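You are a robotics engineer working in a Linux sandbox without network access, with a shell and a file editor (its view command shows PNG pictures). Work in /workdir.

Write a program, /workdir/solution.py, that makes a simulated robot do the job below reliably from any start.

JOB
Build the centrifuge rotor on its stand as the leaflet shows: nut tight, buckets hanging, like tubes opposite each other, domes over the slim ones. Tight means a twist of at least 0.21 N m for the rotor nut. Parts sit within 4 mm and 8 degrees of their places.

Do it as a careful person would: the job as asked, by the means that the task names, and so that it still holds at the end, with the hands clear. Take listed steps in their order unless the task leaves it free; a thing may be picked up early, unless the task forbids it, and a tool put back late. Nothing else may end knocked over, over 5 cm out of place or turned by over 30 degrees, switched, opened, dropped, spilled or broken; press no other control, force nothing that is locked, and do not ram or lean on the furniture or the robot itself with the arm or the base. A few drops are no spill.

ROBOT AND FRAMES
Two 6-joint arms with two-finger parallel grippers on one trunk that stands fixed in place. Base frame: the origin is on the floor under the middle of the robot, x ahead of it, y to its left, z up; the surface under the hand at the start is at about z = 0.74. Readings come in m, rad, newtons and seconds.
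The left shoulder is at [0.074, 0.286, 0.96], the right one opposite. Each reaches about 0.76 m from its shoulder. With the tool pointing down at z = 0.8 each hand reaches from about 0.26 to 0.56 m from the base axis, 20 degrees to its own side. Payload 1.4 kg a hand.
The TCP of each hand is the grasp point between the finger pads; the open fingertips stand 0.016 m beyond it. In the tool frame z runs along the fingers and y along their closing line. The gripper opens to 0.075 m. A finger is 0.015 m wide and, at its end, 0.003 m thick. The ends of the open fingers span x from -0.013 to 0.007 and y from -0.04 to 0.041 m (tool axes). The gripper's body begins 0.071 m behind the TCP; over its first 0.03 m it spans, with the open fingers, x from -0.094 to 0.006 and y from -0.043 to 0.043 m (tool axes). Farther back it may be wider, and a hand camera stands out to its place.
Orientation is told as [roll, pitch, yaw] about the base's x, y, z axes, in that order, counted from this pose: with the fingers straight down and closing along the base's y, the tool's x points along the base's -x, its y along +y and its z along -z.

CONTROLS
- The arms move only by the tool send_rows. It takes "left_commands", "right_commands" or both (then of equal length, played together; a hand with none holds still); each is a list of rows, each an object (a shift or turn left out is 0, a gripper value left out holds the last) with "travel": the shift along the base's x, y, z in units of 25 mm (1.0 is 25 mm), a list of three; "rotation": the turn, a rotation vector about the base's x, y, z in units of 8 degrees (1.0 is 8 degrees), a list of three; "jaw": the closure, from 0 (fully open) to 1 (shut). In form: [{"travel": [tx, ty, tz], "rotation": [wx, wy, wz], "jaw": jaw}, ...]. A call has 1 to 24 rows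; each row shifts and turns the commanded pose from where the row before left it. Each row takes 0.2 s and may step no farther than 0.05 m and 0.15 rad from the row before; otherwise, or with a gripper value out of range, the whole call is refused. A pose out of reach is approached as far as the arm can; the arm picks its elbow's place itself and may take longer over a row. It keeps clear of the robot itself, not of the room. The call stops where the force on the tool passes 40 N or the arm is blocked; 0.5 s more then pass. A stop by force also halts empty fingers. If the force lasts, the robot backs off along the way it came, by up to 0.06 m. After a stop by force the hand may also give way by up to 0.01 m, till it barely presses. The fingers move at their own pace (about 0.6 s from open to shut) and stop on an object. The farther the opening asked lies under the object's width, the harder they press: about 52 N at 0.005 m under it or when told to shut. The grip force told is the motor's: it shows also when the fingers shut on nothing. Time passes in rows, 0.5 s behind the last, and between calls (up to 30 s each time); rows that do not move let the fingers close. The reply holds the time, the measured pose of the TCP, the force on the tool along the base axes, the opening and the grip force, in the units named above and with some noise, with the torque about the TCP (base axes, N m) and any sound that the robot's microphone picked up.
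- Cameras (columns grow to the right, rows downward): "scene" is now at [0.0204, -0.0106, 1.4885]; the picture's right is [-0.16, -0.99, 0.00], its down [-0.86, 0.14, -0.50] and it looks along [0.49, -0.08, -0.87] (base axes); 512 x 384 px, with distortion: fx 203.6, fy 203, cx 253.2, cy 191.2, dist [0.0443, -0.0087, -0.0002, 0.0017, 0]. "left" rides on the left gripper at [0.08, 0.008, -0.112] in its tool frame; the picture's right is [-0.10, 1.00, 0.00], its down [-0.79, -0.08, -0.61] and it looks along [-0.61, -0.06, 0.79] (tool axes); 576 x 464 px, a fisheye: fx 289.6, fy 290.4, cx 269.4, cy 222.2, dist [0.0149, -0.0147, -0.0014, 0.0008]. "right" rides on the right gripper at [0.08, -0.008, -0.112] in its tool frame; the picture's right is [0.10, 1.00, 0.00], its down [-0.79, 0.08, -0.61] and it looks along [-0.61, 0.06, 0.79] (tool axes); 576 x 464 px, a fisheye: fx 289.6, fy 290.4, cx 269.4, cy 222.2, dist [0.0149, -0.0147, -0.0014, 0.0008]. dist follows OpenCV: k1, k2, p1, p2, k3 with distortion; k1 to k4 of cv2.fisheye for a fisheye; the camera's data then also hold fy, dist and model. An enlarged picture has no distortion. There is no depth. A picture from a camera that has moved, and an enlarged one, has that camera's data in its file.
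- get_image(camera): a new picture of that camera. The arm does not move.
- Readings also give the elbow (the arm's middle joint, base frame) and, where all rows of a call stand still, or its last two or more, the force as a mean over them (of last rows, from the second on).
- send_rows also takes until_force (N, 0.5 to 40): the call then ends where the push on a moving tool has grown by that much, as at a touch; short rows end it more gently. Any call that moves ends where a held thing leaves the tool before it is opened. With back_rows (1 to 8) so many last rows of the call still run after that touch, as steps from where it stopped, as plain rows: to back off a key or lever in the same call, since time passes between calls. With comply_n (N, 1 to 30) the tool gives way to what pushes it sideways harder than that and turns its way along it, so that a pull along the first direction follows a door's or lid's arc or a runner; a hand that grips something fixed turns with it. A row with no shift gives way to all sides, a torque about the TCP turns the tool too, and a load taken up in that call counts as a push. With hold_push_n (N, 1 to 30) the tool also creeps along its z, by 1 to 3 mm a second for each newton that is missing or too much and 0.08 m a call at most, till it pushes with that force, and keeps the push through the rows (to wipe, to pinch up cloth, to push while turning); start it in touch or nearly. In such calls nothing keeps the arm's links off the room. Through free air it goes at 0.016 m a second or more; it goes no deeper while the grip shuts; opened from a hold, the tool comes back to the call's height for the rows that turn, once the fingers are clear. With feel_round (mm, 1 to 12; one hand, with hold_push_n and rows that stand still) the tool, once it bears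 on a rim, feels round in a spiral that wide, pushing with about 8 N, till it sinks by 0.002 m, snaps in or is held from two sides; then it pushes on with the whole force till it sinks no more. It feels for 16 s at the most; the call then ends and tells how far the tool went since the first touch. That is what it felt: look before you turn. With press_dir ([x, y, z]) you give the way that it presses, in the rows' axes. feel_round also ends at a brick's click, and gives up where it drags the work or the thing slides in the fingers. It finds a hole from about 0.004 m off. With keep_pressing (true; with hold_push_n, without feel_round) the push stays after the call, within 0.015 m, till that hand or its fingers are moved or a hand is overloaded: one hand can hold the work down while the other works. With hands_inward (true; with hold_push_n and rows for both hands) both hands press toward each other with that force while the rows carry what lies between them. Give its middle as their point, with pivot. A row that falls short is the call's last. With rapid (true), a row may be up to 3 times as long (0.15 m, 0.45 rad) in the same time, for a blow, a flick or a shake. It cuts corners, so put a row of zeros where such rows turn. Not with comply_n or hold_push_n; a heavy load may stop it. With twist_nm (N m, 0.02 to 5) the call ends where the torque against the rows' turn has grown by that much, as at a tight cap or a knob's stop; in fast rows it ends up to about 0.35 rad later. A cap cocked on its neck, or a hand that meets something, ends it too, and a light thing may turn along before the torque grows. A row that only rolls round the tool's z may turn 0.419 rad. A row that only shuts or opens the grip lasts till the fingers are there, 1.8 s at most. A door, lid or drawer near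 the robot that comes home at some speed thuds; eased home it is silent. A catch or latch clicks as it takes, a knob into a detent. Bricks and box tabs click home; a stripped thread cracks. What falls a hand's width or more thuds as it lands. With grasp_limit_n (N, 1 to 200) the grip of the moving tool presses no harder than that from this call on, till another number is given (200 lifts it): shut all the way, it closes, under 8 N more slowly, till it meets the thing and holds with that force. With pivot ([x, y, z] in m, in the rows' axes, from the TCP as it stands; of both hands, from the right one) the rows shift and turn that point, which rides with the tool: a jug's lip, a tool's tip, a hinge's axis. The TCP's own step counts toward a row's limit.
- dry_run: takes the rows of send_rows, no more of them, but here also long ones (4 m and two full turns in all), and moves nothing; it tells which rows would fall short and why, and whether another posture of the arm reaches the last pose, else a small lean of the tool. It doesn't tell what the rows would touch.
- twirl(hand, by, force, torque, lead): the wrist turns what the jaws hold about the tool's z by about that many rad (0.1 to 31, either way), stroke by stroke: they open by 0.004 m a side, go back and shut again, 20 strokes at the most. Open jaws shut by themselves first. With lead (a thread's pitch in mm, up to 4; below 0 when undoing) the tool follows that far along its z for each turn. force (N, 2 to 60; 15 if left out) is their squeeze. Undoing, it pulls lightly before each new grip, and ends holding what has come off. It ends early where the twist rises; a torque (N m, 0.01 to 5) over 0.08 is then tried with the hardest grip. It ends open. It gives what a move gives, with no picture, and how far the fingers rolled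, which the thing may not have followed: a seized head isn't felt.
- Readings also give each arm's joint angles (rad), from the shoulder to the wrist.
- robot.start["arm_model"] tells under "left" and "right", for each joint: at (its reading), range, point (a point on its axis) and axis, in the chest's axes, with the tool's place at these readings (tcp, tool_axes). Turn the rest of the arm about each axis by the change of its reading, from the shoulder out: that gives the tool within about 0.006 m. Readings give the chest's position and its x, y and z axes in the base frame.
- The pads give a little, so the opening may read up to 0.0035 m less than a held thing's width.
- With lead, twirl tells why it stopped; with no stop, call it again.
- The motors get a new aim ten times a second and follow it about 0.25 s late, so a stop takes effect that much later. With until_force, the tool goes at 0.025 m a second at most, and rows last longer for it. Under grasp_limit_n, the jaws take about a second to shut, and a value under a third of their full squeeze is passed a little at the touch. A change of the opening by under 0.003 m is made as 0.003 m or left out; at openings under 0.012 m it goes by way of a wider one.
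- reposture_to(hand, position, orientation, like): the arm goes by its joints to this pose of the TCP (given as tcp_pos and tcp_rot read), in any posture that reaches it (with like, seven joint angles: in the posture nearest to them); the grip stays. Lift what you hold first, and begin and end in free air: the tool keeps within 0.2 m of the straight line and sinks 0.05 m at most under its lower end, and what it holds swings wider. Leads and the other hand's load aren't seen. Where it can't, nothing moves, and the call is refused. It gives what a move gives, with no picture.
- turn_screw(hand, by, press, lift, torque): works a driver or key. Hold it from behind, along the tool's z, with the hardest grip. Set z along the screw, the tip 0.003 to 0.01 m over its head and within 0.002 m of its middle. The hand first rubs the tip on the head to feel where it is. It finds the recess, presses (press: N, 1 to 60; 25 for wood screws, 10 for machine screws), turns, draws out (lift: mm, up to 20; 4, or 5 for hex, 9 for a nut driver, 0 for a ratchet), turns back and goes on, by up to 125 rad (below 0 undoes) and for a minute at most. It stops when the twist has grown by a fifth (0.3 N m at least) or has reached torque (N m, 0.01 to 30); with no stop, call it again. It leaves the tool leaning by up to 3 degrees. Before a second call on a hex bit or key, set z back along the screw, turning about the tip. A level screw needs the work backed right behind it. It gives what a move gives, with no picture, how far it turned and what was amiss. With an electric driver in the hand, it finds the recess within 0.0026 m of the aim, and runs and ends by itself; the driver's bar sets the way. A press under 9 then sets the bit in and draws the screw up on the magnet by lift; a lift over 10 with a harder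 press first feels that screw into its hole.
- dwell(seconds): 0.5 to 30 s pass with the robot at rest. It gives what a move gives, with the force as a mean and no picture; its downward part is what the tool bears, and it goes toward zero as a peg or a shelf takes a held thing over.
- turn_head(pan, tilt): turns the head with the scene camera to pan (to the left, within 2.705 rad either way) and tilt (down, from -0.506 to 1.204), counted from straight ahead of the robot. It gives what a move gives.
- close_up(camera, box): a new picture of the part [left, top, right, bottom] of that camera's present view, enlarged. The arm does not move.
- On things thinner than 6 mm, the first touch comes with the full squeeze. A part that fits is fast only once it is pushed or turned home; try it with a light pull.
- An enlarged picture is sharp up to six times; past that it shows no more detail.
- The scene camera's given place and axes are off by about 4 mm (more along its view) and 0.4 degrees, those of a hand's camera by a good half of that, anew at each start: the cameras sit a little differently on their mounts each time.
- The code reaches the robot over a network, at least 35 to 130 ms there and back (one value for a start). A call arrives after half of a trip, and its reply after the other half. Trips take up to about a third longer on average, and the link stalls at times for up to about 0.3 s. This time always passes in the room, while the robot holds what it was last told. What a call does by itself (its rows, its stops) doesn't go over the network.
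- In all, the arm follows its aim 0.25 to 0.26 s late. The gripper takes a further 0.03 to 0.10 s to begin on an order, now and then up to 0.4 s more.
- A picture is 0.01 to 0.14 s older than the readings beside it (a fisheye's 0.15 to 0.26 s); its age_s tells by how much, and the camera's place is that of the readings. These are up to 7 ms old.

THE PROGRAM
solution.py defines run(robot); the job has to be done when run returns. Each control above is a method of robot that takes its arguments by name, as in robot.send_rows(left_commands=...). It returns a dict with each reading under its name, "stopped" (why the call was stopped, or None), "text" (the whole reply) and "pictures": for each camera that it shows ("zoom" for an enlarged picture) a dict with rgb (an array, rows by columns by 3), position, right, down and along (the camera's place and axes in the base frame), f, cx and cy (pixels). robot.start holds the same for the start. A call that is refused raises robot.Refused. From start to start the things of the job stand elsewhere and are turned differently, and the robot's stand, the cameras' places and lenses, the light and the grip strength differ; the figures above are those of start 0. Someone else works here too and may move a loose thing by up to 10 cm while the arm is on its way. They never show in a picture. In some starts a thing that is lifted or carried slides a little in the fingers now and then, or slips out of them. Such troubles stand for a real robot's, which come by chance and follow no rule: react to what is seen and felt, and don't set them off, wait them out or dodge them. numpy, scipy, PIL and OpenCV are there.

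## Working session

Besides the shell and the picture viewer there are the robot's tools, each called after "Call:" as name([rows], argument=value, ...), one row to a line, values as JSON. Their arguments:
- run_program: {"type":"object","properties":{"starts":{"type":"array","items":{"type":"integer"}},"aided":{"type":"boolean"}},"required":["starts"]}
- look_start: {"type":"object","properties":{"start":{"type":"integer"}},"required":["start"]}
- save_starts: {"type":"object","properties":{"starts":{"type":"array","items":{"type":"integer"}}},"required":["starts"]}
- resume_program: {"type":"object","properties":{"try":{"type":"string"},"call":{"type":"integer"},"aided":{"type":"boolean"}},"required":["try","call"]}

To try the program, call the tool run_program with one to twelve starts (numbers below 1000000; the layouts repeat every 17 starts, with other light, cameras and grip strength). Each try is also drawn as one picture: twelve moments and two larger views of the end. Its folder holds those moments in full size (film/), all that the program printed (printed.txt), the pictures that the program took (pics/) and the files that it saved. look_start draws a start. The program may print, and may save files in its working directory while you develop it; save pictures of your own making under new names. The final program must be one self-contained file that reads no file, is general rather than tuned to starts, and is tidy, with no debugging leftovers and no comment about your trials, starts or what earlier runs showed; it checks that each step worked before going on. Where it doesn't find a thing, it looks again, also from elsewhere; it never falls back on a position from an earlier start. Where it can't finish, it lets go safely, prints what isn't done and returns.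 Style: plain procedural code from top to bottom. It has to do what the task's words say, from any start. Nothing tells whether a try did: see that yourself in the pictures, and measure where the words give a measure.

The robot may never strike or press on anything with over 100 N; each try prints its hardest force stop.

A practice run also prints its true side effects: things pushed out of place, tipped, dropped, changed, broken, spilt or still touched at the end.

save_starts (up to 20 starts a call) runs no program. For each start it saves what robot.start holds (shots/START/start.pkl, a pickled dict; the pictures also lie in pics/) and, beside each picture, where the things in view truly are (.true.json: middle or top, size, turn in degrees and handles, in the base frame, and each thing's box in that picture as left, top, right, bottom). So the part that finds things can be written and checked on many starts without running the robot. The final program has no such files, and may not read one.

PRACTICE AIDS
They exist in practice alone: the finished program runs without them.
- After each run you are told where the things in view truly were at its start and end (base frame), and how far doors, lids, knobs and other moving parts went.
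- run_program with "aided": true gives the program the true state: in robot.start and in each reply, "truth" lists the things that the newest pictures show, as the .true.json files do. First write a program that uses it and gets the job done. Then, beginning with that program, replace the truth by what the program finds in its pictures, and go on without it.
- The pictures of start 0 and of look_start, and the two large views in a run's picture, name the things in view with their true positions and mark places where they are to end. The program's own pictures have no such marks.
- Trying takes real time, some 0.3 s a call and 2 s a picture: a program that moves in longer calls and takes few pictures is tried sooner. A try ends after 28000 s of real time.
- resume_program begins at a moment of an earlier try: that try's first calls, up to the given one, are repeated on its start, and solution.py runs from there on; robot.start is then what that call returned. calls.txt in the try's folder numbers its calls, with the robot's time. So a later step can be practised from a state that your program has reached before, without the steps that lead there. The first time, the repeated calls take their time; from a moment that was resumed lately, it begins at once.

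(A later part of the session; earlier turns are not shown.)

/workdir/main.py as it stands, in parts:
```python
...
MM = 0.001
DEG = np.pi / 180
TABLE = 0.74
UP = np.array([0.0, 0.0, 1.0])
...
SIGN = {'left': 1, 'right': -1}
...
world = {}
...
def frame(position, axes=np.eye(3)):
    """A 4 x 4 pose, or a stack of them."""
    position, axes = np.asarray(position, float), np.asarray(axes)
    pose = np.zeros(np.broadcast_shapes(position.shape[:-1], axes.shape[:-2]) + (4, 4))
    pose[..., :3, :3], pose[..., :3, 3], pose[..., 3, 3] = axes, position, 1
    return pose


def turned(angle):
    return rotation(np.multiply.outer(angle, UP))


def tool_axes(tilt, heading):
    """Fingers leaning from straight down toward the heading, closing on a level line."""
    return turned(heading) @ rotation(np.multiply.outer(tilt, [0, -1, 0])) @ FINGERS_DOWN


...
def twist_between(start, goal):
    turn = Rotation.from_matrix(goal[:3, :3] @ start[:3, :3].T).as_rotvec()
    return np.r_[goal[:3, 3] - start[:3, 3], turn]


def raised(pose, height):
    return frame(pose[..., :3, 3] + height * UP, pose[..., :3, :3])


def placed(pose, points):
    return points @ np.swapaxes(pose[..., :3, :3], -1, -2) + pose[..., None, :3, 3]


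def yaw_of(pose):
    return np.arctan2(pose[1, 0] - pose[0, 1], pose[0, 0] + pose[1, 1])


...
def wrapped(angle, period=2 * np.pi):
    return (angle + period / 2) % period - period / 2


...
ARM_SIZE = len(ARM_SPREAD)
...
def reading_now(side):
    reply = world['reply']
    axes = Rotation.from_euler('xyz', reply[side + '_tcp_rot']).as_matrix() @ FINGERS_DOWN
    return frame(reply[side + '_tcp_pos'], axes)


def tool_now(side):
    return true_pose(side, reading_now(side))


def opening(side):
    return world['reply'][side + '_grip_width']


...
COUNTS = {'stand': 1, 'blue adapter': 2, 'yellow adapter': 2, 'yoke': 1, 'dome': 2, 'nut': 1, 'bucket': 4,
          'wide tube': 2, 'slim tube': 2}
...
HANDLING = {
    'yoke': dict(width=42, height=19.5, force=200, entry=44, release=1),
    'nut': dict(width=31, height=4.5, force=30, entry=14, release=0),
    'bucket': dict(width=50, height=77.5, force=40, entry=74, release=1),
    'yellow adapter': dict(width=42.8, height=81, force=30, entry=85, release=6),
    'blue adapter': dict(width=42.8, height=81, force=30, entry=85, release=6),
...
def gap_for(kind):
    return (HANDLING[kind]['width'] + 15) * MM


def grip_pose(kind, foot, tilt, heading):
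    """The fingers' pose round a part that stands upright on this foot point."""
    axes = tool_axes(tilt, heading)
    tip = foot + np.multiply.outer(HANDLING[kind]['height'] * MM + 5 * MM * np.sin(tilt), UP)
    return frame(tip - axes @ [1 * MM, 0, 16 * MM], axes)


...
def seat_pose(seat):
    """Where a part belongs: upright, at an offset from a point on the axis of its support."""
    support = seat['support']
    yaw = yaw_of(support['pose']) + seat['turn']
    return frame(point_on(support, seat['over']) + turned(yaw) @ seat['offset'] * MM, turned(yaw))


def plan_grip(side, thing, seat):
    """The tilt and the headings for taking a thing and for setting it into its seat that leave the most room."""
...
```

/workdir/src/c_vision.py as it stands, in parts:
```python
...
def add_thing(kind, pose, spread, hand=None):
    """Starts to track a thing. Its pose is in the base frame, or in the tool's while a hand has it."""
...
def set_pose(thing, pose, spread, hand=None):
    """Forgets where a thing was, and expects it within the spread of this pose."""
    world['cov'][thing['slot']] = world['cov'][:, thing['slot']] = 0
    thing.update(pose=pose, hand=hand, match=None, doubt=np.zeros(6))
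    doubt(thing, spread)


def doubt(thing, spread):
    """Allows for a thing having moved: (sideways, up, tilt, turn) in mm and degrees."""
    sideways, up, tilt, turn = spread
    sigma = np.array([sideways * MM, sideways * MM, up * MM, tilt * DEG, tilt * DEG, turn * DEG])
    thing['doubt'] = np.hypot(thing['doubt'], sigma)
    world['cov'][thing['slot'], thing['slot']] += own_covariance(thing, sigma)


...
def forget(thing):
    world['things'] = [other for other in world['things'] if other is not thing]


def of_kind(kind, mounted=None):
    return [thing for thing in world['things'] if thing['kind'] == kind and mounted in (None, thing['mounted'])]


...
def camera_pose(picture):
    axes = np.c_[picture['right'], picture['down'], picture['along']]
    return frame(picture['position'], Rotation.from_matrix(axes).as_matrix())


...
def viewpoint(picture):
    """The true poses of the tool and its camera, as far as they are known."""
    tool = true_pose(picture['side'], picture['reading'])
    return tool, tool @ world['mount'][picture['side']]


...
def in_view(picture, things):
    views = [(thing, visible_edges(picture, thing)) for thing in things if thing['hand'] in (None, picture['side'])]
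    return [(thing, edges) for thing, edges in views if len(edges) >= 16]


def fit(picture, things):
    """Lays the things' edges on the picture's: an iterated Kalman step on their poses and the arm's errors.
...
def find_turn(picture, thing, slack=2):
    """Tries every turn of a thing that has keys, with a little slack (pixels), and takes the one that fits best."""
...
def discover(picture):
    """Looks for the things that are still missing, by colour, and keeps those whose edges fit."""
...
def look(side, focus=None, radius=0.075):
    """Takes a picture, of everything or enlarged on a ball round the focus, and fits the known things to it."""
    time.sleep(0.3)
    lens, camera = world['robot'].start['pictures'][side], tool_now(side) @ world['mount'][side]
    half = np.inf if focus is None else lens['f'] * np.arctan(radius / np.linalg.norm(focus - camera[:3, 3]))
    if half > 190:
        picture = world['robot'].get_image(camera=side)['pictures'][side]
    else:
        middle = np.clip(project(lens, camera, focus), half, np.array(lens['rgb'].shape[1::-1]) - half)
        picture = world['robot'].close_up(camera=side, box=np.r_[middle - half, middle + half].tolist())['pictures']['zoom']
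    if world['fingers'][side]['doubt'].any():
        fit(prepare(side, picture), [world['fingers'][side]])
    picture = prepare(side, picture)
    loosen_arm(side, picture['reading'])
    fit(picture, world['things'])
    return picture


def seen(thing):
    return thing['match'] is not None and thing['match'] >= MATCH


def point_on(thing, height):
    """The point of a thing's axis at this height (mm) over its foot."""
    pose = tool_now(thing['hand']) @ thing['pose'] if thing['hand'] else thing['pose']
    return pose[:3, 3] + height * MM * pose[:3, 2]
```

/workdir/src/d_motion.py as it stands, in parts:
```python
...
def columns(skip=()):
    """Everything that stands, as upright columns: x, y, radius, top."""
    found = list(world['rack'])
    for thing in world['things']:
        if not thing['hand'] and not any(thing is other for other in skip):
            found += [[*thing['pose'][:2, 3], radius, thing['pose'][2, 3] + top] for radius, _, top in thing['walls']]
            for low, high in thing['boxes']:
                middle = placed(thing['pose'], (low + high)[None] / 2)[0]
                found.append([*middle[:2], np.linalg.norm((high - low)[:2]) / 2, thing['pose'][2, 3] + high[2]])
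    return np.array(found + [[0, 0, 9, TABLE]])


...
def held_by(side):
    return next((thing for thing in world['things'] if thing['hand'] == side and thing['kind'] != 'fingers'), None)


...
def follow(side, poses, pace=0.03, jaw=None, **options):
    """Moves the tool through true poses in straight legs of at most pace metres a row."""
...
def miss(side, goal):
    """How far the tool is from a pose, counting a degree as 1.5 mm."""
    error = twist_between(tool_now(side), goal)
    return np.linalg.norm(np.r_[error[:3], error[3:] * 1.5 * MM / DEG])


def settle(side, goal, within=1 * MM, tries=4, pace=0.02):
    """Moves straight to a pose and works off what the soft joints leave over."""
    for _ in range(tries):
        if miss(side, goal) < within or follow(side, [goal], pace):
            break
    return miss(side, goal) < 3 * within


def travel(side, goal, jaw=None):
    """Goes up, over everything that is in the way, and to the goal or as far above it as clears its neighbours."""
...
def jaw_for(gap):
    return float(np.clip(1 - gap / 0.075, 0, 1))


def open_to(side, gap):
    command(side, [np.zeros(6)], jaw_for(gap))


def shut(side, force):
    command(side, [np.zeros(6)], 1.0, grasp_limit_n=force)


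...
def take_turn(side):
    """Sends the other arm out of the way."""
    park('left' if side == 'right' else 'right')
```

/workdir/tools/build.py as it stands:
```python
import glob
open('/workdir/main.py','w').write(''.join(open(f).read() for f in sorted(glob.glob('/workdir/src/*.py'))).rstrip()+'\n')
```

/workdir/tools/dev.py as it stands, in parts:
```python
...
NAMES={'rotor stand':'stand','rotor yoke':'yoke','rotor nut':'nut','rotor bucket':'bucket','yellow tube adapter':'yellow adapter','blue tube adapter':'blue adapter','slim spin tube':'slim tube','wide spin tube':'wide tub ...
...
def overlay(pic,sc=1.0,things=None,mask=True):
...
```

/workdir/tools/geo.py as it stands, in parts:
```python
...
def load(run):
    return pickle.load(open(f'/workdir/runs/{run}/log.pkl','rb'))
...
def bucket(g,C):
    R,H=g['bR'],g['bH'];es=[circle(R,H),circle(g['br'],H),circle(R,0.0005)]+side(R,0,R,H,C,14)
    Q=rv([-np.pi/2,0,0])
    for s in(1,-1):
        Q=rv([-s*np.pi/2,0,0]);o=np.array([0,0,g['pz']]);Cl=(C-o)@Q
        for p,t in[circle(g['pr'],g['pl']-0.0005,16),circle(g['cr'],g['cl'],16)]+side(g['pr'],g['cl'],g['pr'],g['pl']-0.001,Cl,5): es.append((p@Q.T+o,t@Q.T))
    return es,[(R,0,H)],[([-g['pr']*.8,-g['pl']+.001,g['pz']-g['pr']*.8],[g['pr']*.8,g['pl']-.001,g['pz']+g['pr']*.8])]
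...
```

```bash
cd /workdir && cat > src/f_steps.py <<'E'
# ---------------------------------------------------------------- finding the parts

# Where a hand goes to look over the table: x, y to its own side, z, tilt, heading to its own side.
LOOKOUTS = [(0.31, 0.28, 1.04, 0.25, 0), (0.33, 0.12, 1.02, 0.3, -0.5), (0.40, 0.27, 1.04, 0.6, 0),
            (0.28, 0.27, 0.99, 0.05, 0), (0.33, 0.44, 1.03, 0.3, -0.3), (0.40, 0.15, 1.03, 0.5, 0.4)]


class Unfinished(Exception):
    """The job cannot be taken further."""


def review(side):
    """One look at the table: drops the loose things that are not where they were, and adds those that are new."""
    picture = look(side)
    for thing, edges in in_view(picture, world['things']):
        if not thing['hand'] and not thing['mounted'] and not seen(thing) and len(edges) > 0.4 * len(thing['edges']):
            forget(thing)
    discover(picture)
    camera = viewpoint(picture)[1]
    for thing in [thing for thing in world['things'] if seen(thing) and not thing['hand']]:
        if thing['kind'].endswith('tube') and not thing['mounted']:
            world['rack'][thing['slot'].start] = [*thing['pose'][:2, 3], 0.038, TABLE + 0.063]
        if thing['period'] and not thing['keyed'] and np.linalg.norm(point_on(thing, 70) - camera[:3, 3]) < 0.45:
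            near = look(side, point_on(thing, 70), 0.07)
            if seen(thing):
                find_turn(near, thing)
                fit(near, [thing])


def ready(kind):
    return [thing for thing in of_kind(kind) if thing['keyed'] or not thing['period']]


def search(kinds, sides):
    """Looks from one place after another till all things of these kinds are known."""
    for x, y, z, tilt, heading in LOOKOUTS:
        for side in sides:
            if all(len(ready(kind)) == COUNTS[kind] for kind in kinds):
                return
            take_turn(side)
            travel(side, frame([x, y * SIGN[side], z], tool_axes(tilt, heading * SIGN[side])), jaw=0.0)
            review(side)


# ---------------------------------------------------------------- taking a part and setting it in

def holds(side, kind):
    return -5 < opening(side) / MM - HANDLING[kind]['width'] < 2


def close_in(side, thing, tilt, heading, heights):
    """Brings the open fingers down round a thing, looking at it from each height (mm). False if it is not there."""
    def goal(height):
        pose = grip_pose(thing['kind'], point_on(thing, 1000 * thing['height']) - thing['height'] * UP, tilt, heading)
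        return raised(pose, height * MM) @ np.linalg.inv(world['fingers'][side]['pose'])

    for height in heights:
        settle(side, goal(height), tries=1)
        look(side, point_on(thing, 600 * thing['height']), max(0.075, 1.1 * thing['radius']))
        if not seen(thing):
            return False
    return settle(side, goal(0))


def grasp(side, thing):
    """Shuts the fingers on a thing and tracks it in the hand from here on."""
    shut(side, HANDLING[thing['kind']]['force'])
    if not holds(side, thing['kind']):
        open_to(side, gap_for(thing['kind']))
        return False
    set_pose(thing, np.linalg.inv(tool_now(side)) @ thing['pose'], (1.5, 1.5, 1.5, 2 * thing['keyed']), side)
    thing['mounted'] = False
    return True


def back_off(side, height=0.04):
    follow(side, [raised(tool_now(side), height)], 0.02)


def take(plan):
    side, thing = plan['side'], plan['thing']
    kind = thing['kind']
    depth = thing['height'] / MM - HANDLING[kind]['height']
    take_turn(side)
    travel(side, raised(grip_pose(kind, thing['pose'][:3, 3], plan['tilt'], plan['take']), (depth + 45) * MM), jaw_for(gap_for(kind)))
    review(side)
    if not any(thing is other for other in world['things']):
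        return False
    if close_in(side, thing, plan['tilt'], plan['take'], (depth + 12, 2)) and grasp(side, thing):
        return True
    back_off(side, (depth + 40) * MM)
    forget(thing)
    return False


def carry_pose(plan, height):
    """The tool's pose that has the held part upright and this high (mm) over its seat."""
    thing, goal = plan['thing'], seat_pose(plan['seat'])
    back = np.linalg.inv(thing['pose'])
    yaw = plan['put'] - np.arctan2(-back[0, 1], back[1, 1])
    if thing['period']:
        yaw -= wrapped(yaw - yaw_of(goal), thing['period'])
    return frame(goal[:3, 3] + height * MM * UP, turned(yaw)) @ back


def look_at_joint(plan):
    """Looks at the held part and its support together."""
    side, thing, support = plan['side'], plan['thing'], plan['seat']['support']
    doubt(thing, (0.7, 0.7, 1, thing['keyed']))
    top, mouth = point_on(thing, 1000 * thing['height']), seat_pose(plan['seat'])[:3, 3] + (HANDLING[thing['kind']]['entry'] - 30) * MM * UP
    look(side, (top + mouth) / 2, max(np.linalg.norm(top - mouth) / 2 + 0.025, 0.075, 1.15 * thing['radius']))
    return seen(thing) and seen(support)


def line_up(plan):
    """Brings the held part to just over the mouth of its seat."""
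    side, entry = plan['side'], HANDLING[plan['thing']['kind']]['entry']
    for height in (entry + 15, entry + 7, entry + 4, entry + 4):
        settle(side, carry_pose(plan, height), tries=2)
        if look_at_joint(plan) and height < entry + 10 and miss(side, carry_pose(plan, height)) < 1.8 * MM:
            return True
    return False


def lower(plan, heights):
    """Lowers the held part through these heights (mm) over its seat. False if something holds it up."""
    side = plan['side']
    for height in heights:
        goal = carry_pose(plan, height)
        if follow(side, [goal], 0.008) or tool_now(side)[2, 3] - goal[2, 3] > 4 * MM:
            return False
    return True


def let_go(side, thing):
    pose = tool_now(side) @ thing['pose']
    open_to(side, gap_for(thing['kind']))
    set_pose(thing, pose, (2, 3, 2, 2 * thing['keyed']))


def off_seat(thing, seat):
    """How far a part is from its seat: sideways and upward (mm), and its lean (degrees)."""
    error = (thing['pose'][:3, 3] - seat_pose(seat)[:3, 3]) / MM
    return np.linalg.norm(error[:2]), error[2], np.arccos(min(thing['pose'][2, 2], 1)) / DEG


def set_in(plan):
    side, thing, seat = plan['side'], plan['thing'], plan['seat']
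    entry, release = (HANDLING[thing['kind']][key] for key in ('entry', 'release'))
    travel(side, carry_pose(plan, entry + 15))
    for _ in range(3):
        if not holds(side, thing['kind']):
            raise Unfinished('lost')
        if line_up(plan) and lower(plan, np.r_[entry + 1, np.linspace(entry - 8, release, entry // 16)]):
            break
    else:
        raise Unfinished('jam')
    look_at_joint(plan)
    let_go(side, thing)
    set_pose(thing, frame(seat_pose(seat)[:3, 3], turned(yaw_of(thing['pose']))), (1.5, 3, 1.5, 2 * thing['keyed']))
    thing['mounted'] = True
    back_off(side)
    look(side, point_on(thing, 800 * thing['height']), max(0.09, 1.15 * thing['radius']))
    print(thing['kind'], 'off', np.round(off_seat(thing, seat), 1))


def seat(kind, support, over, offset, turn=0):
    return dict(kind=kind, support=support, over=over, offset=np.array(offset, float), turn=turn)


def filled(place):
    return any(np.linalg.norm(thing['pose'][:3, 3] - seat_pose(place)[:3, 3]) < 0.03 for thing in of_kind(place['kind'], True))


def distance_from(side, pose):
    return np.hypot(pose[0, 3] - 0.06, pose[1, 3] - 0.3 * SIGN[side])


def best_plan(seats):
    """Far seats and far parts come first, so that the hand need not pass over the near ones."""
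    plans = []
    for place in seats:
        for thing in ready(place['kind']):
            if not thing['mounted']:
                side = min(SIGN, key=lambda side: distance_from(side, thing['pose']))
                plans.append(plan_grip(side, thing, place))
    return max(plans, default=None, key=lambda plan: min(plan['score'], 0.8) + 0.1 * plan['score'] + 3 * distance_from(plan['side'], seat_pose(plan['seat'])) + distance_from(plan['side'], plan['thing']['pose']))


def fill(seats, sides):
    for _ in range(len(seats) + 6):
        empty = [place for place in seats if not filled(place)]
        if not empty:
            return
        search({place['kind'] for place in empty}, sides)
        plan = best_plan(empty)
        if plan and take(plan):
            set_in(plan)
    raise Unfinished('parts')


E
cat > src/z_run.py <<'E'
# ---------------------------------------------------------------- the job

def begin(robot):
    start = robot.start
    world.update(robot=robot, reply=start, lens=start['pictures'], things=[], rack={},
                 errors=np.zeros(2 * ARM_SIZE), cov=block_diag(*map(arm_covariance, SIGN)))
    world['looked from'] = {side: reading_now(side) for side in SIGN}
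    world['mount'] = {side: np.linalg.inv(reading_now(side)) @ camera_pose(start['pictures'][side]) for side in SIGN}
    world['fingers'] = {side: add_thing('fingers', np.eye(4), (2, 2, 0.2, 0.2), side) for side in SIGN}


def survey():
    search([kind for kind in COUNTS if kind not in ('stand', 'yoke', 'bucket')], ['right'])
    search(['stand', 'yoke', 'bucket'], ['left'])


def mount_yoke():
    stand, = of_kind('stand')
    fill([seat('yoke', stand, 85, [0, 0, 0])], ['left', 'right'])
    stand['mounted'] = True


def hang_buckets():
    yoke, = of_kind('yoke')
    fill([seat('bucket', yoke, 12, [75, 0, -68], k * np.pi / 2) for k in range(4)], ['left', 'right'])


def insert_adapters():
    yoke, = of_kind('yoke')
    buckets = sorted(of_kind('bucket'), key=lambda bucket: np.arctan2(*(bucket['pose'][:2, 3] - yoke['pose'][:2, 3])))
    farthest = np.argmax([distance_from('right', bucket['pose']) for bucket in buckets])
    kinds = ['blue adapter', 'yellow adapter']
    fill([seat(kinds[(k - farthest) % 2], bucket, 88, [0, 0, -85]) for k, bucket in enumerate(buckets)], ['right', 'left'])


def insert_tubes():
    fill([seat(kind, adapter, 95, [0, 0, -91]) for kind, colour in (('wide tube', 'blue'), ('slim tube', 'yellow'))
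          for adapter in of_kind(colour + ' adapter')], ['right', 'left'])


def put_on_domes():
    buckets = [min(of_kind('bucket'), key=lambda bucket: np.linalg.norm(bucket['pose'][:3, 3] - adapter['pose'][:3, 3]))
               for adapter in of_kind('yellow adapter')]
    fill([seat('dome', bucket, 88, [0, 0, 0]) for bucket in buckets], ['right', 'left'])
E
sed -i "s/found = list(world\['rack'\])/found = list(world['rack'].values())/" src/d_motion.py
sed -i "s/world\['robot'\].start\['pictures'\]\[side\]/world['lens'][side]/" src/c_vision.py
cat > tools/hook.py <<'E'
"""dev wrapper: logs, overlays, checkpoints"""
from dev import *
import os
D=dict(n=0,looks=0,truth=None,verbose=True)
class Spy:
    def __init__(s,robot): s.r=robot; s.start=robot.start; s.Refused=robot.Refused
    def __getattr__(s,name):
        f=getattr(s.r,name)
        def g(**k):
            r=f(**k); D['n']+=1
            if r.get('truth') is not None and r.get('pictures'): D['truth']=r['truth']
            if name=='send_rows':
                h='left' if 'left_commands' in k else 'right'; rows=k[h+'_commands']; M.world['reply']=r
                tr=np.sum([q['travel'] for q in rows],0)*25; ro=np.sum([q['rotation'] for q in rows],0)*8
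                log('  c%d t%.0f %s n%d d%s r%s -> %s F%s T%s w%.1f %s %s'%(D['n'],r['t'],h[0],len(rows),f1(tr),f1(ro),f1(M.tool_now(h)[:3,3]*1e3),f1(r[h+'_contact_force']),f2(r[h+'_torque']),r[h+'_grip_width']*1e3,r['stopped'] or '',' '.join(l for l in r['text'].split('\n') if 'sound' in l.lower() or 'hear' in l.lower())))
            return r
        return g
def f1(v): return '['+' '.join('%.1f'%x for x in v)+']'
def f2(v): return '['+' '.join('%.2f'%x for x in v)+']'
def log(s):
    with open('log.txt','a') as f: f.write(s+'\n')
def truth_of(t):
    P=M.point_on(t,500*t['height']); c=[q for q in D['truth'] or [] if NAMES.get(q['name'])==t['kind']]
    if not c: return None
    return min(c,key=lambda q:np.linalg.norm(np.array(q['centre'])-P))
def state(t):
    q=truth_of(t); s='%s%d:%s'%(t['kind'][:2],t['slot'].start//6-9,'-' if t['match'] is None else int(t['match']*100))
    return s,q
def install(robot,resume=None):
    spy=Spy(robot)
    if resume:
        M.world.update(pickle.load(open(resume,'rb'))); M.world['robot']=spy; D['n']=M.world['calls']
    else: M.begin(spy)
    look=M.look
    def spied(side,*a,**k):
        t0=time.time(); T0=M.tool_now(side); pic=look(side,*a,**k); T=M.viewpoint(pic)[0]
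        vis=[t for t in M.world['things'] if t['match'] is not None and t['hand'] in(None,side)]
        log('L%d %s f%d corr%s %s'%(D['n'],side[0],pic['f'],f1(M.twist_between(T0,T)*np.r_[[1e3]*3,[57.3]*3]),' '.join(state(t)[0] for t in vis)))
        h=M.held_by(side)
        if h:
            q=truth_of(h); P=T@h['pose']
            log('     held %s at %s lean%s yaw%.1f inhand%s %s'%(h['kind'],f1(M.point_on(h,500*h['height'])*1e3),f1(P[:2,2]*57.3),np.degrees(M.yaw_of(P)),f1(np.r_[M.placed(h['pose'],np.array([[0,0,h['height']]]))[0]*1e3,np.degrees(np.arctan2(-h['pose'][0,2],-h['pose'][2,2])),h['pose'][1,2]*57.3]),q and (q['centre'],q['yaw'],q['tilt'])))
        os.makedirs('ov',exist_ok=True); cv2.imwrite('ov/%04d.jpg'%D['n'],overlay(pic),[1,88])
        return pic
    M.look=spied
    for name in ('take','set_in'):
        def wrap(f,name):
            def g(plan):
                checkpoint(); log('== %s %s %s score%.2f tilt%d take%d put%d'%(name,plan['side'],plan['thing']['kind'],plan['score'],plan['tilt']*57.3,plan['take']*57.3,plan['put']*57.3))
                M.world['plan']=plan; r=f(plan); log('== %s -> %s'%(name,r))
                if name=='set_in': compare([plan['thing'],plan['seat']['support']])
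                return r
            return g
        setattr(M,name,wrap(getattr(M,name),name))
def checkpoint():
    os.makedirs('ck',exist_ok=True); M.world['calls']=D['n']
    pickle.dump({k:v for k,v in M.world.items() if k!='robot'},open('ck/%d.pkl'%D['n'],'wb'))
def compare(things=None):
    for t in things or M.world['things'][2:]:
        q=truth_of(t); P=M.point_on(t,500*t['height'])
        log('   %-14s est %s lean%s yaw %.1f | %s'%(t['kind'],f1(P*1e3),f1(t['pose'][:2,2]*57.3),np.degrees(M.yaw_of(t['pose'])),q and (q['centre'],q['yaw'],q['tilt'],q['foot_top_z'])))
E
cat > solution.py <<'E'
import sys; sys.path.insert(0,'/workdir/tools')
from hook import *
def run(robot):
    install(robot)
    M.survey(); compare(); checkpoint()
    M.mount_yoke(); checkpoint()
E
python tools/build.py; python -c "import solution"
```

```text
(no output)
```

Call:
run_program(starts=[0], aided=true)

```text
start 0: the program crashed; ended at 75 s after 70 calls; force stops 0; side effects: ro yoke is still touched; picture: runs/009_start0/film.png
truly, at the start (base frame, m): rotor stand middle [0.485, -0.025, 0.804], turned -75.0 degrees; rotor yoke middle [0.391, 0.235, 0.755], turned -115.0 degrees; rotor bucket middle [0.66, 0.364, 0.784], turned -120.0 degrees; blue tube adapter middle [0.452, -0.164, 0.787], turned -77.0 degrees; wide spin tube middle [0.57, -0.194, 0.803], turned -90.0 degrees; rotor bucket middle [0.628, 0.271, 0.784], turned -71.0 degrees; yellow tube adapter middle [0.457, -0.355, 0.787], turned -83.0 degrees; slim spin tube middle [0.57, -0.252, 0.803], turned -90.0 degrees; aerosol dome middle [0.344, -0.126, 0.77], turned -54.0 degrees; rotor bucket middle [0.575, 0.184, 0.784], turned -85.0 degrees; blue tube adapter middle [0.359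, -0.448, 0.787], turned -124.0 degrees; wide spin tube middle [0.569, -0.31, 0.803], turned -90.0 degrees; rotor bucket middle [0.598, 0.105, 0.784], turned -92.0 degrees; yellow tube adapter middle [0.424, -0.282, 0.787], turned -92.0 degrees; slim spin tube middle [0.569, -0.368, 0.803], turned -90.0 degrees; aerosol dome middle [0.308, -0.282, 0.77], turned -98.0 degrees
truly, at the end (base frame, m): rotor stand middle [0.495, -0.047, 0.819], turned -79.0 degrees; rotor yoke middle [0.485, -0.025, 0.888], turned -164.0 degrees; rotor bucket middle [0.66, 0.364, 0.784], turned -120.0 degrees; blue tube adapter middle [0.452, -0.164, 0.787], turned -77.0 degrees; wide spin tube middle [0.57, -0.194, 0.803], turned -90.0 degrees; rotor bucket middle [0.628, 0.271, 0.784], turned -71.0 degrees; yellow tube adapter middle [0.457, -0.355, 0.787], turned -83.0 degrees; slim spin tube middle [0.57, -0.252, 0.803], turned -90.0 degrees; aerosol dome middle [0.344, -0.126, 0.77], turned -54.0 degrees; rotor bucket middle [0.575, 0.184, 0.784], turned -85.0 degrees; blue tube adapter middle [0.359, -0.448, 0.787], turned -124.0 degrees; wide spin tube middle [0.569, -0.31, 0.803], turned -90.0 degrees; rotor bucket middle [0.598, 0.105, 0.784], turned -92.0 degrees; yellow tube adapter middle [0.424, -0.282, 0.787], turned -92.0 degrees; slim spin tube middle [0.569, -0.368, 0.803], turned -90.0 degrees; aerosol dome middle [0.308, -0.282, 0.77], turned -98.0 degrees
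Traceback (most recent call last):
  File "solution.py", line 6, in run
    M.mount_yoke(); checkpoint()
    ~~~~~~~~~~~~^^
  File "/workdir/main.py", line 1107, in mount_yoke
    fill([seat('yoke', stand, 85, [0, 0, 0])], ['left', 'right'])
    ~~~~^^^^^^^^^^^^^^^^^^^^^^^^^^^^^^^^^^^^^^^^^^^^^^^^^^^^^^^^^
  File "/workdir/main.py", line 1085, in fill
    set_in(plan)
    ~~~~~~^^^^^^
  File "/workdir/tools/hook.py", line 50, in g
    M.world['plan']=plan; r=f(plan); log('== %s -> %s'%(name,r))
                            ~^^^^^^
  File "/workdir/main.py", line 1044, in set_in
    raise Unfinished('jam')
main.Unfinished: jam
```

```bash
cd /workdir && wc -l main.py src/*; cut -c1-200 runs/009_start0/log.txt | head -110
```

```text
  1132 main.py
   149 src/a_base.py
   125 src/b_shapes.py
   419 src/c_vision.py
   130 src/d_motion.py
    64 src/e_plan.py
   201 src/f_steps.py
    44 src/z_run.py
  2264 total
  c1 t3 l n14 d[-11.1 410.5 47.6] r[0.1 -8.2 0.2] -> [258.4 450.9 1018.8] F[-0.4 -1.2 -0.4] T[0.00 0.02 0.01] w75.0  
  c2 t5 r n5 d[27.1 -103.1 21.0] r[-0.3 -14.3 -0.1] -> [311.4 -280.0 1038.5] F[0.8 0.6 -0.8] T[-0.01 0.04 -0.01] w75.0  
L3 r f289 corr[-0.1 0.1 0.4 0.0 0.0 -0.0] fi1:95
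  c4 t10 r n6 d[19.2 161.1 -17.6] r[1.0 -4.0 28.7] -> [326.6 -120.6 1020.2] F[-2.0 -1.7 -0.8] T[0.03 0.01 0.01] w75.0  
L5 r f289 corr[2.9 -1.6 -0.7 -0.9 -0.2 2.3] fi1:93 st2:80 bl3:93 ye5:98 ye6:83 do7:67 wi10:82 wi11:86 sl12:84
L6 r f1664 corr[0.4 1.4 -1.1 -0.2 0.1 0.7] st2:76
  c7 t16 r n12 d[-65.9 -333.9 1.4] r[-3.1 8.8 -31.1] -> [260.3 -447.2 1020.8] F[-0.4 0.4 -0.6] T[-0.01 -0.02 -0.01] w75.0  
  c8 t18 l n7 d[51.4 -170.9 21.2] r[-0.2 -5.8 -0.2] -> [310.2 280.0 1041.6] F[-2.0 0.7 -1.6] T[-0.01 -0.01 -0.05] w75.0  
L9 l f289 corr[-2.9 7.4 3.8 2.3 -0.2 -2.1] fi0:95 st2:77 bl3:83 ye5:100 ye6:100 do7:79 wi10:70 wi11:74 sl12:68 sl13:53
  c10 t21 l n7 d[21.6 -166.4 -24.4] r[-3.0 -2.2 -26.5] -> [329.5 122.0 1021.0] F[-1.3 1.8 -1.0] T[0.02 0.01 0.01] w75.0  
L11 l f289 corr[2.1 -0.8 -0.9 0.4 -0.3 -0.4] fi0:87 st2:75 bl3:87 bl4:89 ye5:92 ye6:79 do7:74 do8:72 nu9:67 wi11:80 yo14:70 bu15:93
  c12 t24 l n7 d[71.9 147.0 19.7] r[-4.4 -16.6 27.9] -> [399.4 264.5 1036.0] F[-0.9 -0.4 -0.4] T[-0.01 0.00 -0.03] w75.0  
L13 l f289 corr[-2.3 -2.2 -0.6 -0.4 0.1 -0.0] fi0:95 st2:71 bl3:97 wi11:81 sl12:61 yo14:81 bu15:85 bu16:95
L14 l f1405 corr[0.2 -0.3 0.2 -0.1 0.0 -0.0] bu15:58 bu16:94 bu18:59
  c15 t27 l n6 d[-118.1 6.6 -47.0] r[-0.2 31.6 0.9] -> [283.5 271.0 991.7] F[-0.9 -0.2 -0.8] T[0.03 -0.08 -0.01] w75.0  
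L16 l f289 corr[0.8 0.7 -0.5 -0.1 0.2 -0.1] fi0:87 st2:74 bl3:85 ye5:100 do7:77 wi10:68 wi11:76 sl12:70 sl13:57 yo14:71 bu15:74 bu16:87 bu17:85 bu18:67
  c17 t30 l n7 d[47.1 171.3 39.1] r[-1.1 -14.9 -17.1] -> [329.6 440.5 1031.5] F[-0.9 -1.9 0.2] T[0.04 0.01 0.06] w75.0  
L18 l f289 corr[1.2 4.4 1.0 0.4 0.1 0.1] fi0:95 st2:72 bl3:86 ye5:71 ye6:67 do7:77 wi10:64 wi11:70 sl12:60 sl13:32 yo14:68 bu15:52 bu16:91 bu17:96 bu18:91
  c19 t33 l n11 d[70.4 -289.9 -2.6] r[0.3 -9.5 39.4] -> [399.6 150.3 1028.7] F[-0.7 0.8 -0.6] T[-0.01 -0.01 -0.03] w75.0  
L20 l f289 corr[1.1 -0.3 -0.6 -0.1 0.1 0.1] fi0:83 st2:70 wi11:89 yo14:75 bu15:75 bu16:90 bu17:81 bu18:80
L21 l f1444 corr[0.1 -0.6 -0.0 -0.1 0.0 -0.0] bu15:54 bu18:34
   stand          est [488.3 -24.8 804.5] lean[0.1 0.0] yaw 15.4 | ([0.485, -0.025, 0.804], -75.0, 0, [0.74, 0.869])
   blue adapter   est [454.2 -165.7 787.6] lean[0.0 0.0] yaw 0.0 | ([0.452, -0.164, 0.787], -77.0, 0, [0.74, 0.835])
   blue adapter   est [359.4 -451.7 787.5] lean[0.0 0.0] yaw 0.0 | ([0.359, -0.448, 0.787], -124.0, 0, [0.74, 0.835])
   yellow adapter est [425.8 -284.9 787.3] lean[0.0 0.0] yaw 0.0 | ([0.424, -0.282, 0.787], -92.0, 0, [0.74, 0.835])
   yellow adapter est [459.0 -358.3 787.4] lean[0.0 0.1] yaw 0.0 | ([0.457, -0.355, 0.787], -83.0, 0, [0.74, 0.835])
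   dome           est [344.9 -125.9 769.9] lean[0.1 -0.0] yaw 0.0 | ([0.344, -0.126, 0.77], -54.0, 0, [0.74, 0.8])
   dome           est [309.5 -281.7 770.2] lean[0.0 0.0] yaw 0.0 | ([0.308, -0.282, 0.77], -98.0, 0, [0.74, 0.8])
   nut            est [300.9 -374.0 749.1] lean[-0.0 -0.0] yaw -0.0 | None
   wide tube      est [573.0 -313.4 803.0] lean[0.3 -0.0] yaw 0.0 | ([0.569, -0.31, 0.803], -90.0, 0, [0.744, 0.862])
   wide tube      est [572.9 -195.8 803.4] lean[0.4 -0.1] yaw 0.0 | ([0.57, -0.194, 0.803], -90.0, 0, [0.744, 0.862])
   slim tube      est [573.2 -254.5 803.4] lean[-0.0 -0.2] yaw 0.0 | ([0.57, -0.252, 0.803], -90.0, 0, [0.744, 0.862])
   yoke           est [392.9 238.9 754.9] lean[-0.0 0.0] yaw 64.9 | ([0.391, 0.235, 0.755], -115.0, 0, [0.74, 0.77])
   bucket         est [580.1 186.6 784.1] lean[-0.0 0.0] yaw 158.3 | ([0.575, 0.184, 0.784], -85.0, 0, [0.74, 0.828])
   bucket         est [634.0 274.6 784.0] lean[0.0 0.0] yaw 0.0 | ([0.628, 0.271, 0.784], -71.0, 0, [0.74, 0.828])
   bucket         est [666.6 368.4 784.0] lean[0.0 0.0] yaw -0.0 | ([0.66, 0.364, 0.784], -120.0, 0, [0.74, 0.828])
   bucket         est [603.8 105.6 784.0] lean[-0.0 0.0] yaw 0.0 | ([0.598, 0.105, 0.784], -92.0, 0, [0.74, 0.828])
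== take left yoke score1.35 tilt28 take10 put-40
  c22 t36 l n6 d[-16.2 85.5 -195.8] r[0.2 -0.6 -12.6] -> [388.5 236.5 836.6] F[-0.2 -0.7 0.4] T[0.00 0.06 0.01] w57.0  
L23 l f289 corr[-0.3 -1.0 -1.5 -0.2 0.0 -0.1] st2:82 yo14:83 bu15:60 bu16:80 bu17:57 bu18:61
L24 l f1495 corr[-0.4 -0.4 -0.5 -0.1 0.1 0.1] bu15:63 bu16:85 bu17:82
L25 l f1590 corr[-0.3 -0.1 -0.3 -0.0 -0.0 0.1] bu16:93 bu17:83
L26 l f1157 corr[-0.5 -0.1 -0.3 -0.0 -0.0 0.1] bu18:61
  c27 t40 l n2 d[-5.6 3.5 -35.3] r[-0.3 0.3 -0.4] -> [382.5 240.0 796.9] F[0.8 -0.3 0.2] T[0.00 0.02 0.01] w57.0  
L28 l f334 corr[0.0 0.3 0.1 -0.1 -0.2 0.0] st2:94 yo14:85 bu15:77 bu16:83 bu17:76 bu18:76
  c29 t41 l n1 d[0.0 -1.8 -18.4] r[0.1 0.4 -0.1] -> [379.5 239.4 776.4] F[-2.3 1.1 0.5] T[-0.03 -0.01 -0.01] w57.0  
L30 l f331 corr[0.6 1.3 -0.1 -0.2 0.0 0.1] yo14:79 bu15:100 bu16:90 bu18:58
  c31 t43 l n1 d[3.2 -2.7 0.8] r[-0.1 -0.4 -0.1] -> [382.7 237.9 776.4] F[-1.7 0.6 0.7] T[-0.01 0.00 -0.03] w57.0  
  c32 t44 l n1 d[0.0 0.0 0.0] r[0.0 0.0 0.0] -> [382.6 238.0 776.5] F[-0.1 1.4 -0.1] T[-0.09 -0.05 -0.02] w40.8  
== take -> True
== set_in left yoke score1.35 tilt28 take10 put-40
  c33 t45 l n1 d[0.2 0.0 15.0] r[-0.0 -0.0 -0.0] -> [373.7 241.2 781.2] F[0.0 0.5 -6.1] T[0.00 -0.09 -0.01] w40.8  
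  c34 t48 l n12 d[106.5 -260.3 140.7] r[-1.3 -3.2 -49.8] -> [471.2 18.4 901.1] F[-6.5 9.3 -5.3] T[0.12 0.04 -0.01] w40.8  
  c35 t49 l n3 d[10.5 -36.1 20.4] r[-6.0 -6.3 -1.8] -> [477.5 1.5 907.4] F[-4.6 8.9 -4.3] T[0.22 0.11 0.01] w40.8  
  c36 t50 l n2 d[4.0 -19.2 14.0] r[-5.1 -2.2 -0.8] -> [489.1 -23.8 912.3] F[-4.1 7.1 -3.7] T[0.29 0.08 0.01] w40.8  
L37 l f310 corr[3.3 -0.0 -3.0 1.0 0.3 0.3] st2:20 bl3:72 ye5:92 ye6:93 do7:50 wi10:81 sl12:92 yo14:80 bu18:79
     held yoke at [498.0 -29.0 887.7] lean[1.6 -2.4] yaw16.2 inhand[-5.1 -1.0 9.9 31.5 -0.0] ([0.497, -0.03, 0.888], -164.0, 3)
  c38 t52 l n1 d[-11.0 5.3 2.9] r[-2.3 -1.7 -0.8] -> [485.6 -22.7 915.9] F[3.7 2.2 -2.9] T[0.21 0.11 0.04] w40.8  
  c39 t52 l n1 d[-4.6 4.8 -4.5] r[0.7 0.8 -0.3] -> [480.4 -19.4 914.0] F[-4.8 7.7 -4.4] T[0.16 0.03 0.09] w40.8  
L40 l f315 corr[-0.0 -0.9 1.1 -0.1 -0.0 0.1] st2:17 bl3:68 ye5:92 ye6:92 do7:74 wi10:74 sl12:75 yo14:81 bu18:75
     held yoke at [487.2 -26.8 893.9] lean[-0.6 1.0] yaw15.3 inhand[-5.0 -1.1 9.8 31.5 0.0] ([0.486, -0.028, 0.894], -165.0, 1)
  c41 t54 l n1 d[0.7 1.8 -6.0] r[0.9 0.6 0.1] -> [480.1 -19.5 914.3] F[-6.2 10.4 -5.3] T[0.15 0.05 0.03] w40.8  
  c42 t55 l n1 d[1.0 1.6 -5.8] r[0.8 0.3 0.1] -> [481.7 -18.3 914.1] F[-6.1 8.4 -3.1] T[0.11 0.01 0.07] w40.8  
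L43 l f316 corr[0.6 -0.4 1.1 -0.1 -0.1 0.0] st2:24 bl3:65 ye5:92 ye6:92 do7:74 wi10:77 sl12:80 yo14:81 bu18:70
     held yoke at [488.4 -25.5 894.2] lean[-0.4 0.5] yaw15.1 inhand[-5.0 -1.0 9.8 31.5 0.0] ([0.488, -0.026, 0.894], -165.0, 1)
  c44 t56 l n1 d[-0.7 0.5 -6.3] r[0.5 0.4 0.3] -> [482.9 -17.8 914.7] F[-1.3 6.2 -1.3] T[0.13 0.06 0.02] w40.8  
  c45 t57 l n1 d[-2.0 -0.2 -6.2] r[0.2 0.6 -0.1] -> [485.5 -19.8 914.2] F[-0.5 5.0 -0.6] T[0.12 0.04 0.01] w40.8  
L46 l f311 corr[0.7 -0.4 0.7 -0.0 -0.0 0.0] st2:22 bl3:73 ye5:91 ye6:88 do7:72 wi10:73 wi11:93 sl12:76 yo14:82 bu18:74
     held yoke at [492.8 -26.8 894.4] lean[-1.4 0.8] yaw15.4 inhand[-5.0 -1.1 9.7 31.6 -0.0] ([0.492, -0.028, 0.894], -165.0, 2)
  c47 t58 l n1 d[-4.7 1.8 4.6] r[0.8 1.4 -0.0] -> [479.8 -15.6 915.5] F[-3.6 8.4 -1.0] T[0.11 -0.06 0.05] w40.8  
  c48 t59 l n1 d[1.3 -2.3 4.2] r[-0.7 -0.7 -0.0] -> [481.1 -16.7 915.9] F[-0.5 5.4 -1.5] T[0.19 0.06 0.03] w40.8  
L49 l f319 corr[0.2 -0.1 -0.2 0.0 -0.0 -0.0] st2:21 bl3:67 ye5:91 ye6:94 do7:69 wi10:76 sl12:84 yo14:81 bu18:75
     held yoke at [487.4 -23.3 894.9] lean[0.4 -0.5] yaw15.5 inhand[-5.0 -1.1 9.7 31.6 -0.0] ([0.486, -0.024, 0.894], -164.0, 1)
  c50 t60 l n1 d[-0.0 -1.3 -4.0] r[-0.5 -0.4 -0.1] -> [484.6 -19.3 914.6] F[0.2 5.4 -0.3] T[0.15 0.03 0.11] w40.8  
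  c51 t61 l n1 d[-3.6 1.3 -3.2] r[0.4 0.6 -0.2] -> [484.1 -19.7 913.9] F[-0.8 6.2 -0.5] T[0.10 -0.03 0.07] w40.8  
L52 l f312 corr[0.6 -0.5 0.7 -0.0 -0.1 0.1] st2:18 bl3:68 ye5:92 ye6:90 do7:77 wi10:73 wi11:87 sl12:85 yo14:82 bu18:70
     held yoke at [491.4 -26.8 893.8] lean[-1.0 0.8] yaw15.7 inhand[-5.0 -1.1 9.8 31.6 -0.0] ([0.49, -0.028, 0.894], -164.0, 1)
  c53 t63 l n1 d[-3.6 1.7 -5.8] r[0.8 1.0 -0.3] -> [480.6 -18.0 910.5] F[-3.5 8.3 -1.6] T[0.08 -0.08 0.05] w40.8  
  c54 t63 l n1 d[0.3 0.0 -1.9] r[0.3 0.2 -0.2] -> [479.2 -16.4 910.4] F[-5.6 9.9 -1.8] T[0.07 -0.06 0.09] w40.8  
L55 l f317 corr[0.3 -0.2 0.6 -0.1 -0.0 -0.0] st2:17 bl3:70 ye5:91 ye6:92 do7:73 wi10:73 sl12:91 yo14:82 bu18:76
     held yoke at [485.7 -22.9 889.8] lean[0.0 -0.1] yaw15.4 inhand[-5.1 -1.1 9.7 31.6 -0.0] ([0.485, -0.024, 0.89], -165.0, 0)
  c56 t65 l n1 d[1.8 -1.9 -1.8] r[-0.2 -0.1 -0.0] -> [481.5 -18.1 910.4] F[-2.8 7.6 -1.5] T[0.09 0.01 0.05] w40.8  
  c57 t66 l n1 d[-0.6 0.1 -1.9] r[-0.0 0.2 -0.0] -> [481.4 -17.9 908.7] F[-0.6 7.2 0.5] T[0.10 0.00 0.01] w40.8  
L58 l f313 corr[0.1 -0.7 0.2 0.0 0.0 -0.0] st2:17 bl3:70 ye5:93 ye6:92 do7:72 wi10:76 sl12:92 yo14:82 bu18:68
     held yoke at [488.0 -24.6 888.0] lean[-0.1 0.1] yaw15.4 inhand[-5.0 -1.1 9.8 31.6 -0.0] ([0.487, -0.026, 0.888], -164.0, 0)
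  c59 t67 l n1 d[-0.4 -0.1 10.9] r[0.1 0.1 -0.1] -> [472.8 -11.4 908.8] F[-5.9 10.8 -3.0] T[0.11 0.07 0.03] w40.8  
  c60 t68 l n1 d[8.2 -6.4 11.3] r[-1.9 -2.4 -0.1] -> [477.0 -15.7 910.5] F[2.6 4.6 -1.4] T[0.25 0.10 0.02] w40.8  
L61 l f321 corr[0.6 -1.1 -0.7 -0.1 -0.1 -0.1] st2:26 bl3:80 ye5:86 ye6:92 do7:68 wi10:77 sl12:81 yo14:83 bu18:72
     held yoke at [482.3 -22.0 888.5] lean[1.6 -1.1] yaw15.0 inhand[-5.1 -1.1 9.8 31.6 -0.0] ([0.482, -0.024, 0.888], -165.0, 2)
  c62 t69 l n1 d[4.5 -2.3 2.3] r[-1.3 -1.8 0.3] -> [486.2 -23.1 908.9] F[2.6 3.3 -2.9] T[0.26 0.08 0.06] w40.8  
  c63 t70 l n1 d[-5.3 5.0 2.4] r[0.8 1.0 0.3] -> [482.3 -20.1 909.3] F[2.0 5.1 -2.0] T[0.19 0.04 0.04] w40.8  
L64 l f311 corr[0.5 -0.6 -0.2 -0.0 0.1 0.0] st2:20 bl3:72 ye5:93 ye6:89 do7:76 wi10:82 sl12:92 yo14:81 bu18:73
     held yoke at [489.1 -27.3 888.5] lean[-0.3 0.4] yaw15.5 inhand[-5.0 -1.1 9.8 31.6 -0.0] ([0.488, -0.028, 0.888], -164.0, 1)
  c65 t72 l n1 d[-1.5 2.3 -0.6] r[0.4 0.3 -0.1] -> [479.7 -17.9 908.5] F[-2.8 8.0 -3.1] T[0.08 -0.03 0.09] w40.8  
  c66 t72 l n1 d[1.3 -0.1 0.1] r[-0.2 -0.3 0.0] -> [479.1 -16.4 909.1] F[2.0 5.0 -2.7] T[0.21 0.10 0.10] w40.8  
L67 l f317 corr[-0.4 -0.5 0.1 -0.0 -0.0 0.0] st2:19 bl3:77 ye5:91 ye6:93 do7:69 wi10:73 sl12:94 yo14:82 bu18:73
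     held yoke at [485.1 -23.1 888.3] lean[0.5 -0.4] yaw15.2 inhand[-5.0 -1.0 9.8 31.6 -0.0] ([0.484, -0.024, 0.888], -165.0, 1)
  c68 t74 l n1 d[2.1 -1.6 -0.4] r[-0.4 -0.6 0.2] -> [479.5 -16.6 908.6] F[-0.6 6.0 -3.0] T[0.20 0.02 0.07] w40.8  
  c69 t74 l n1 d[1.4 -1.4 0.1] r[-0.2 -0.3 -0.1] -> [480.0 -17.5 908.3] F[-1.0 6.0 -2.8] T[0.22 0.06 0.07] w40.8  
L70 l f314 corr[0.3 -0.2 0.7 0.0 0.0 0.0] st2:13 bl3:76 ye5:89 ye6:93 do7:72 wi10:76 sl12:92 yo14:84 bu18:71
     held yoke at [486.6 -24.3 887.9] lean[0.0 -0.1] yaw15.4 inhand[-5.0 -1.1 9.8 31.6 -0.0] ([0.485, -0.025, 0.888], -164.0, 0)
```

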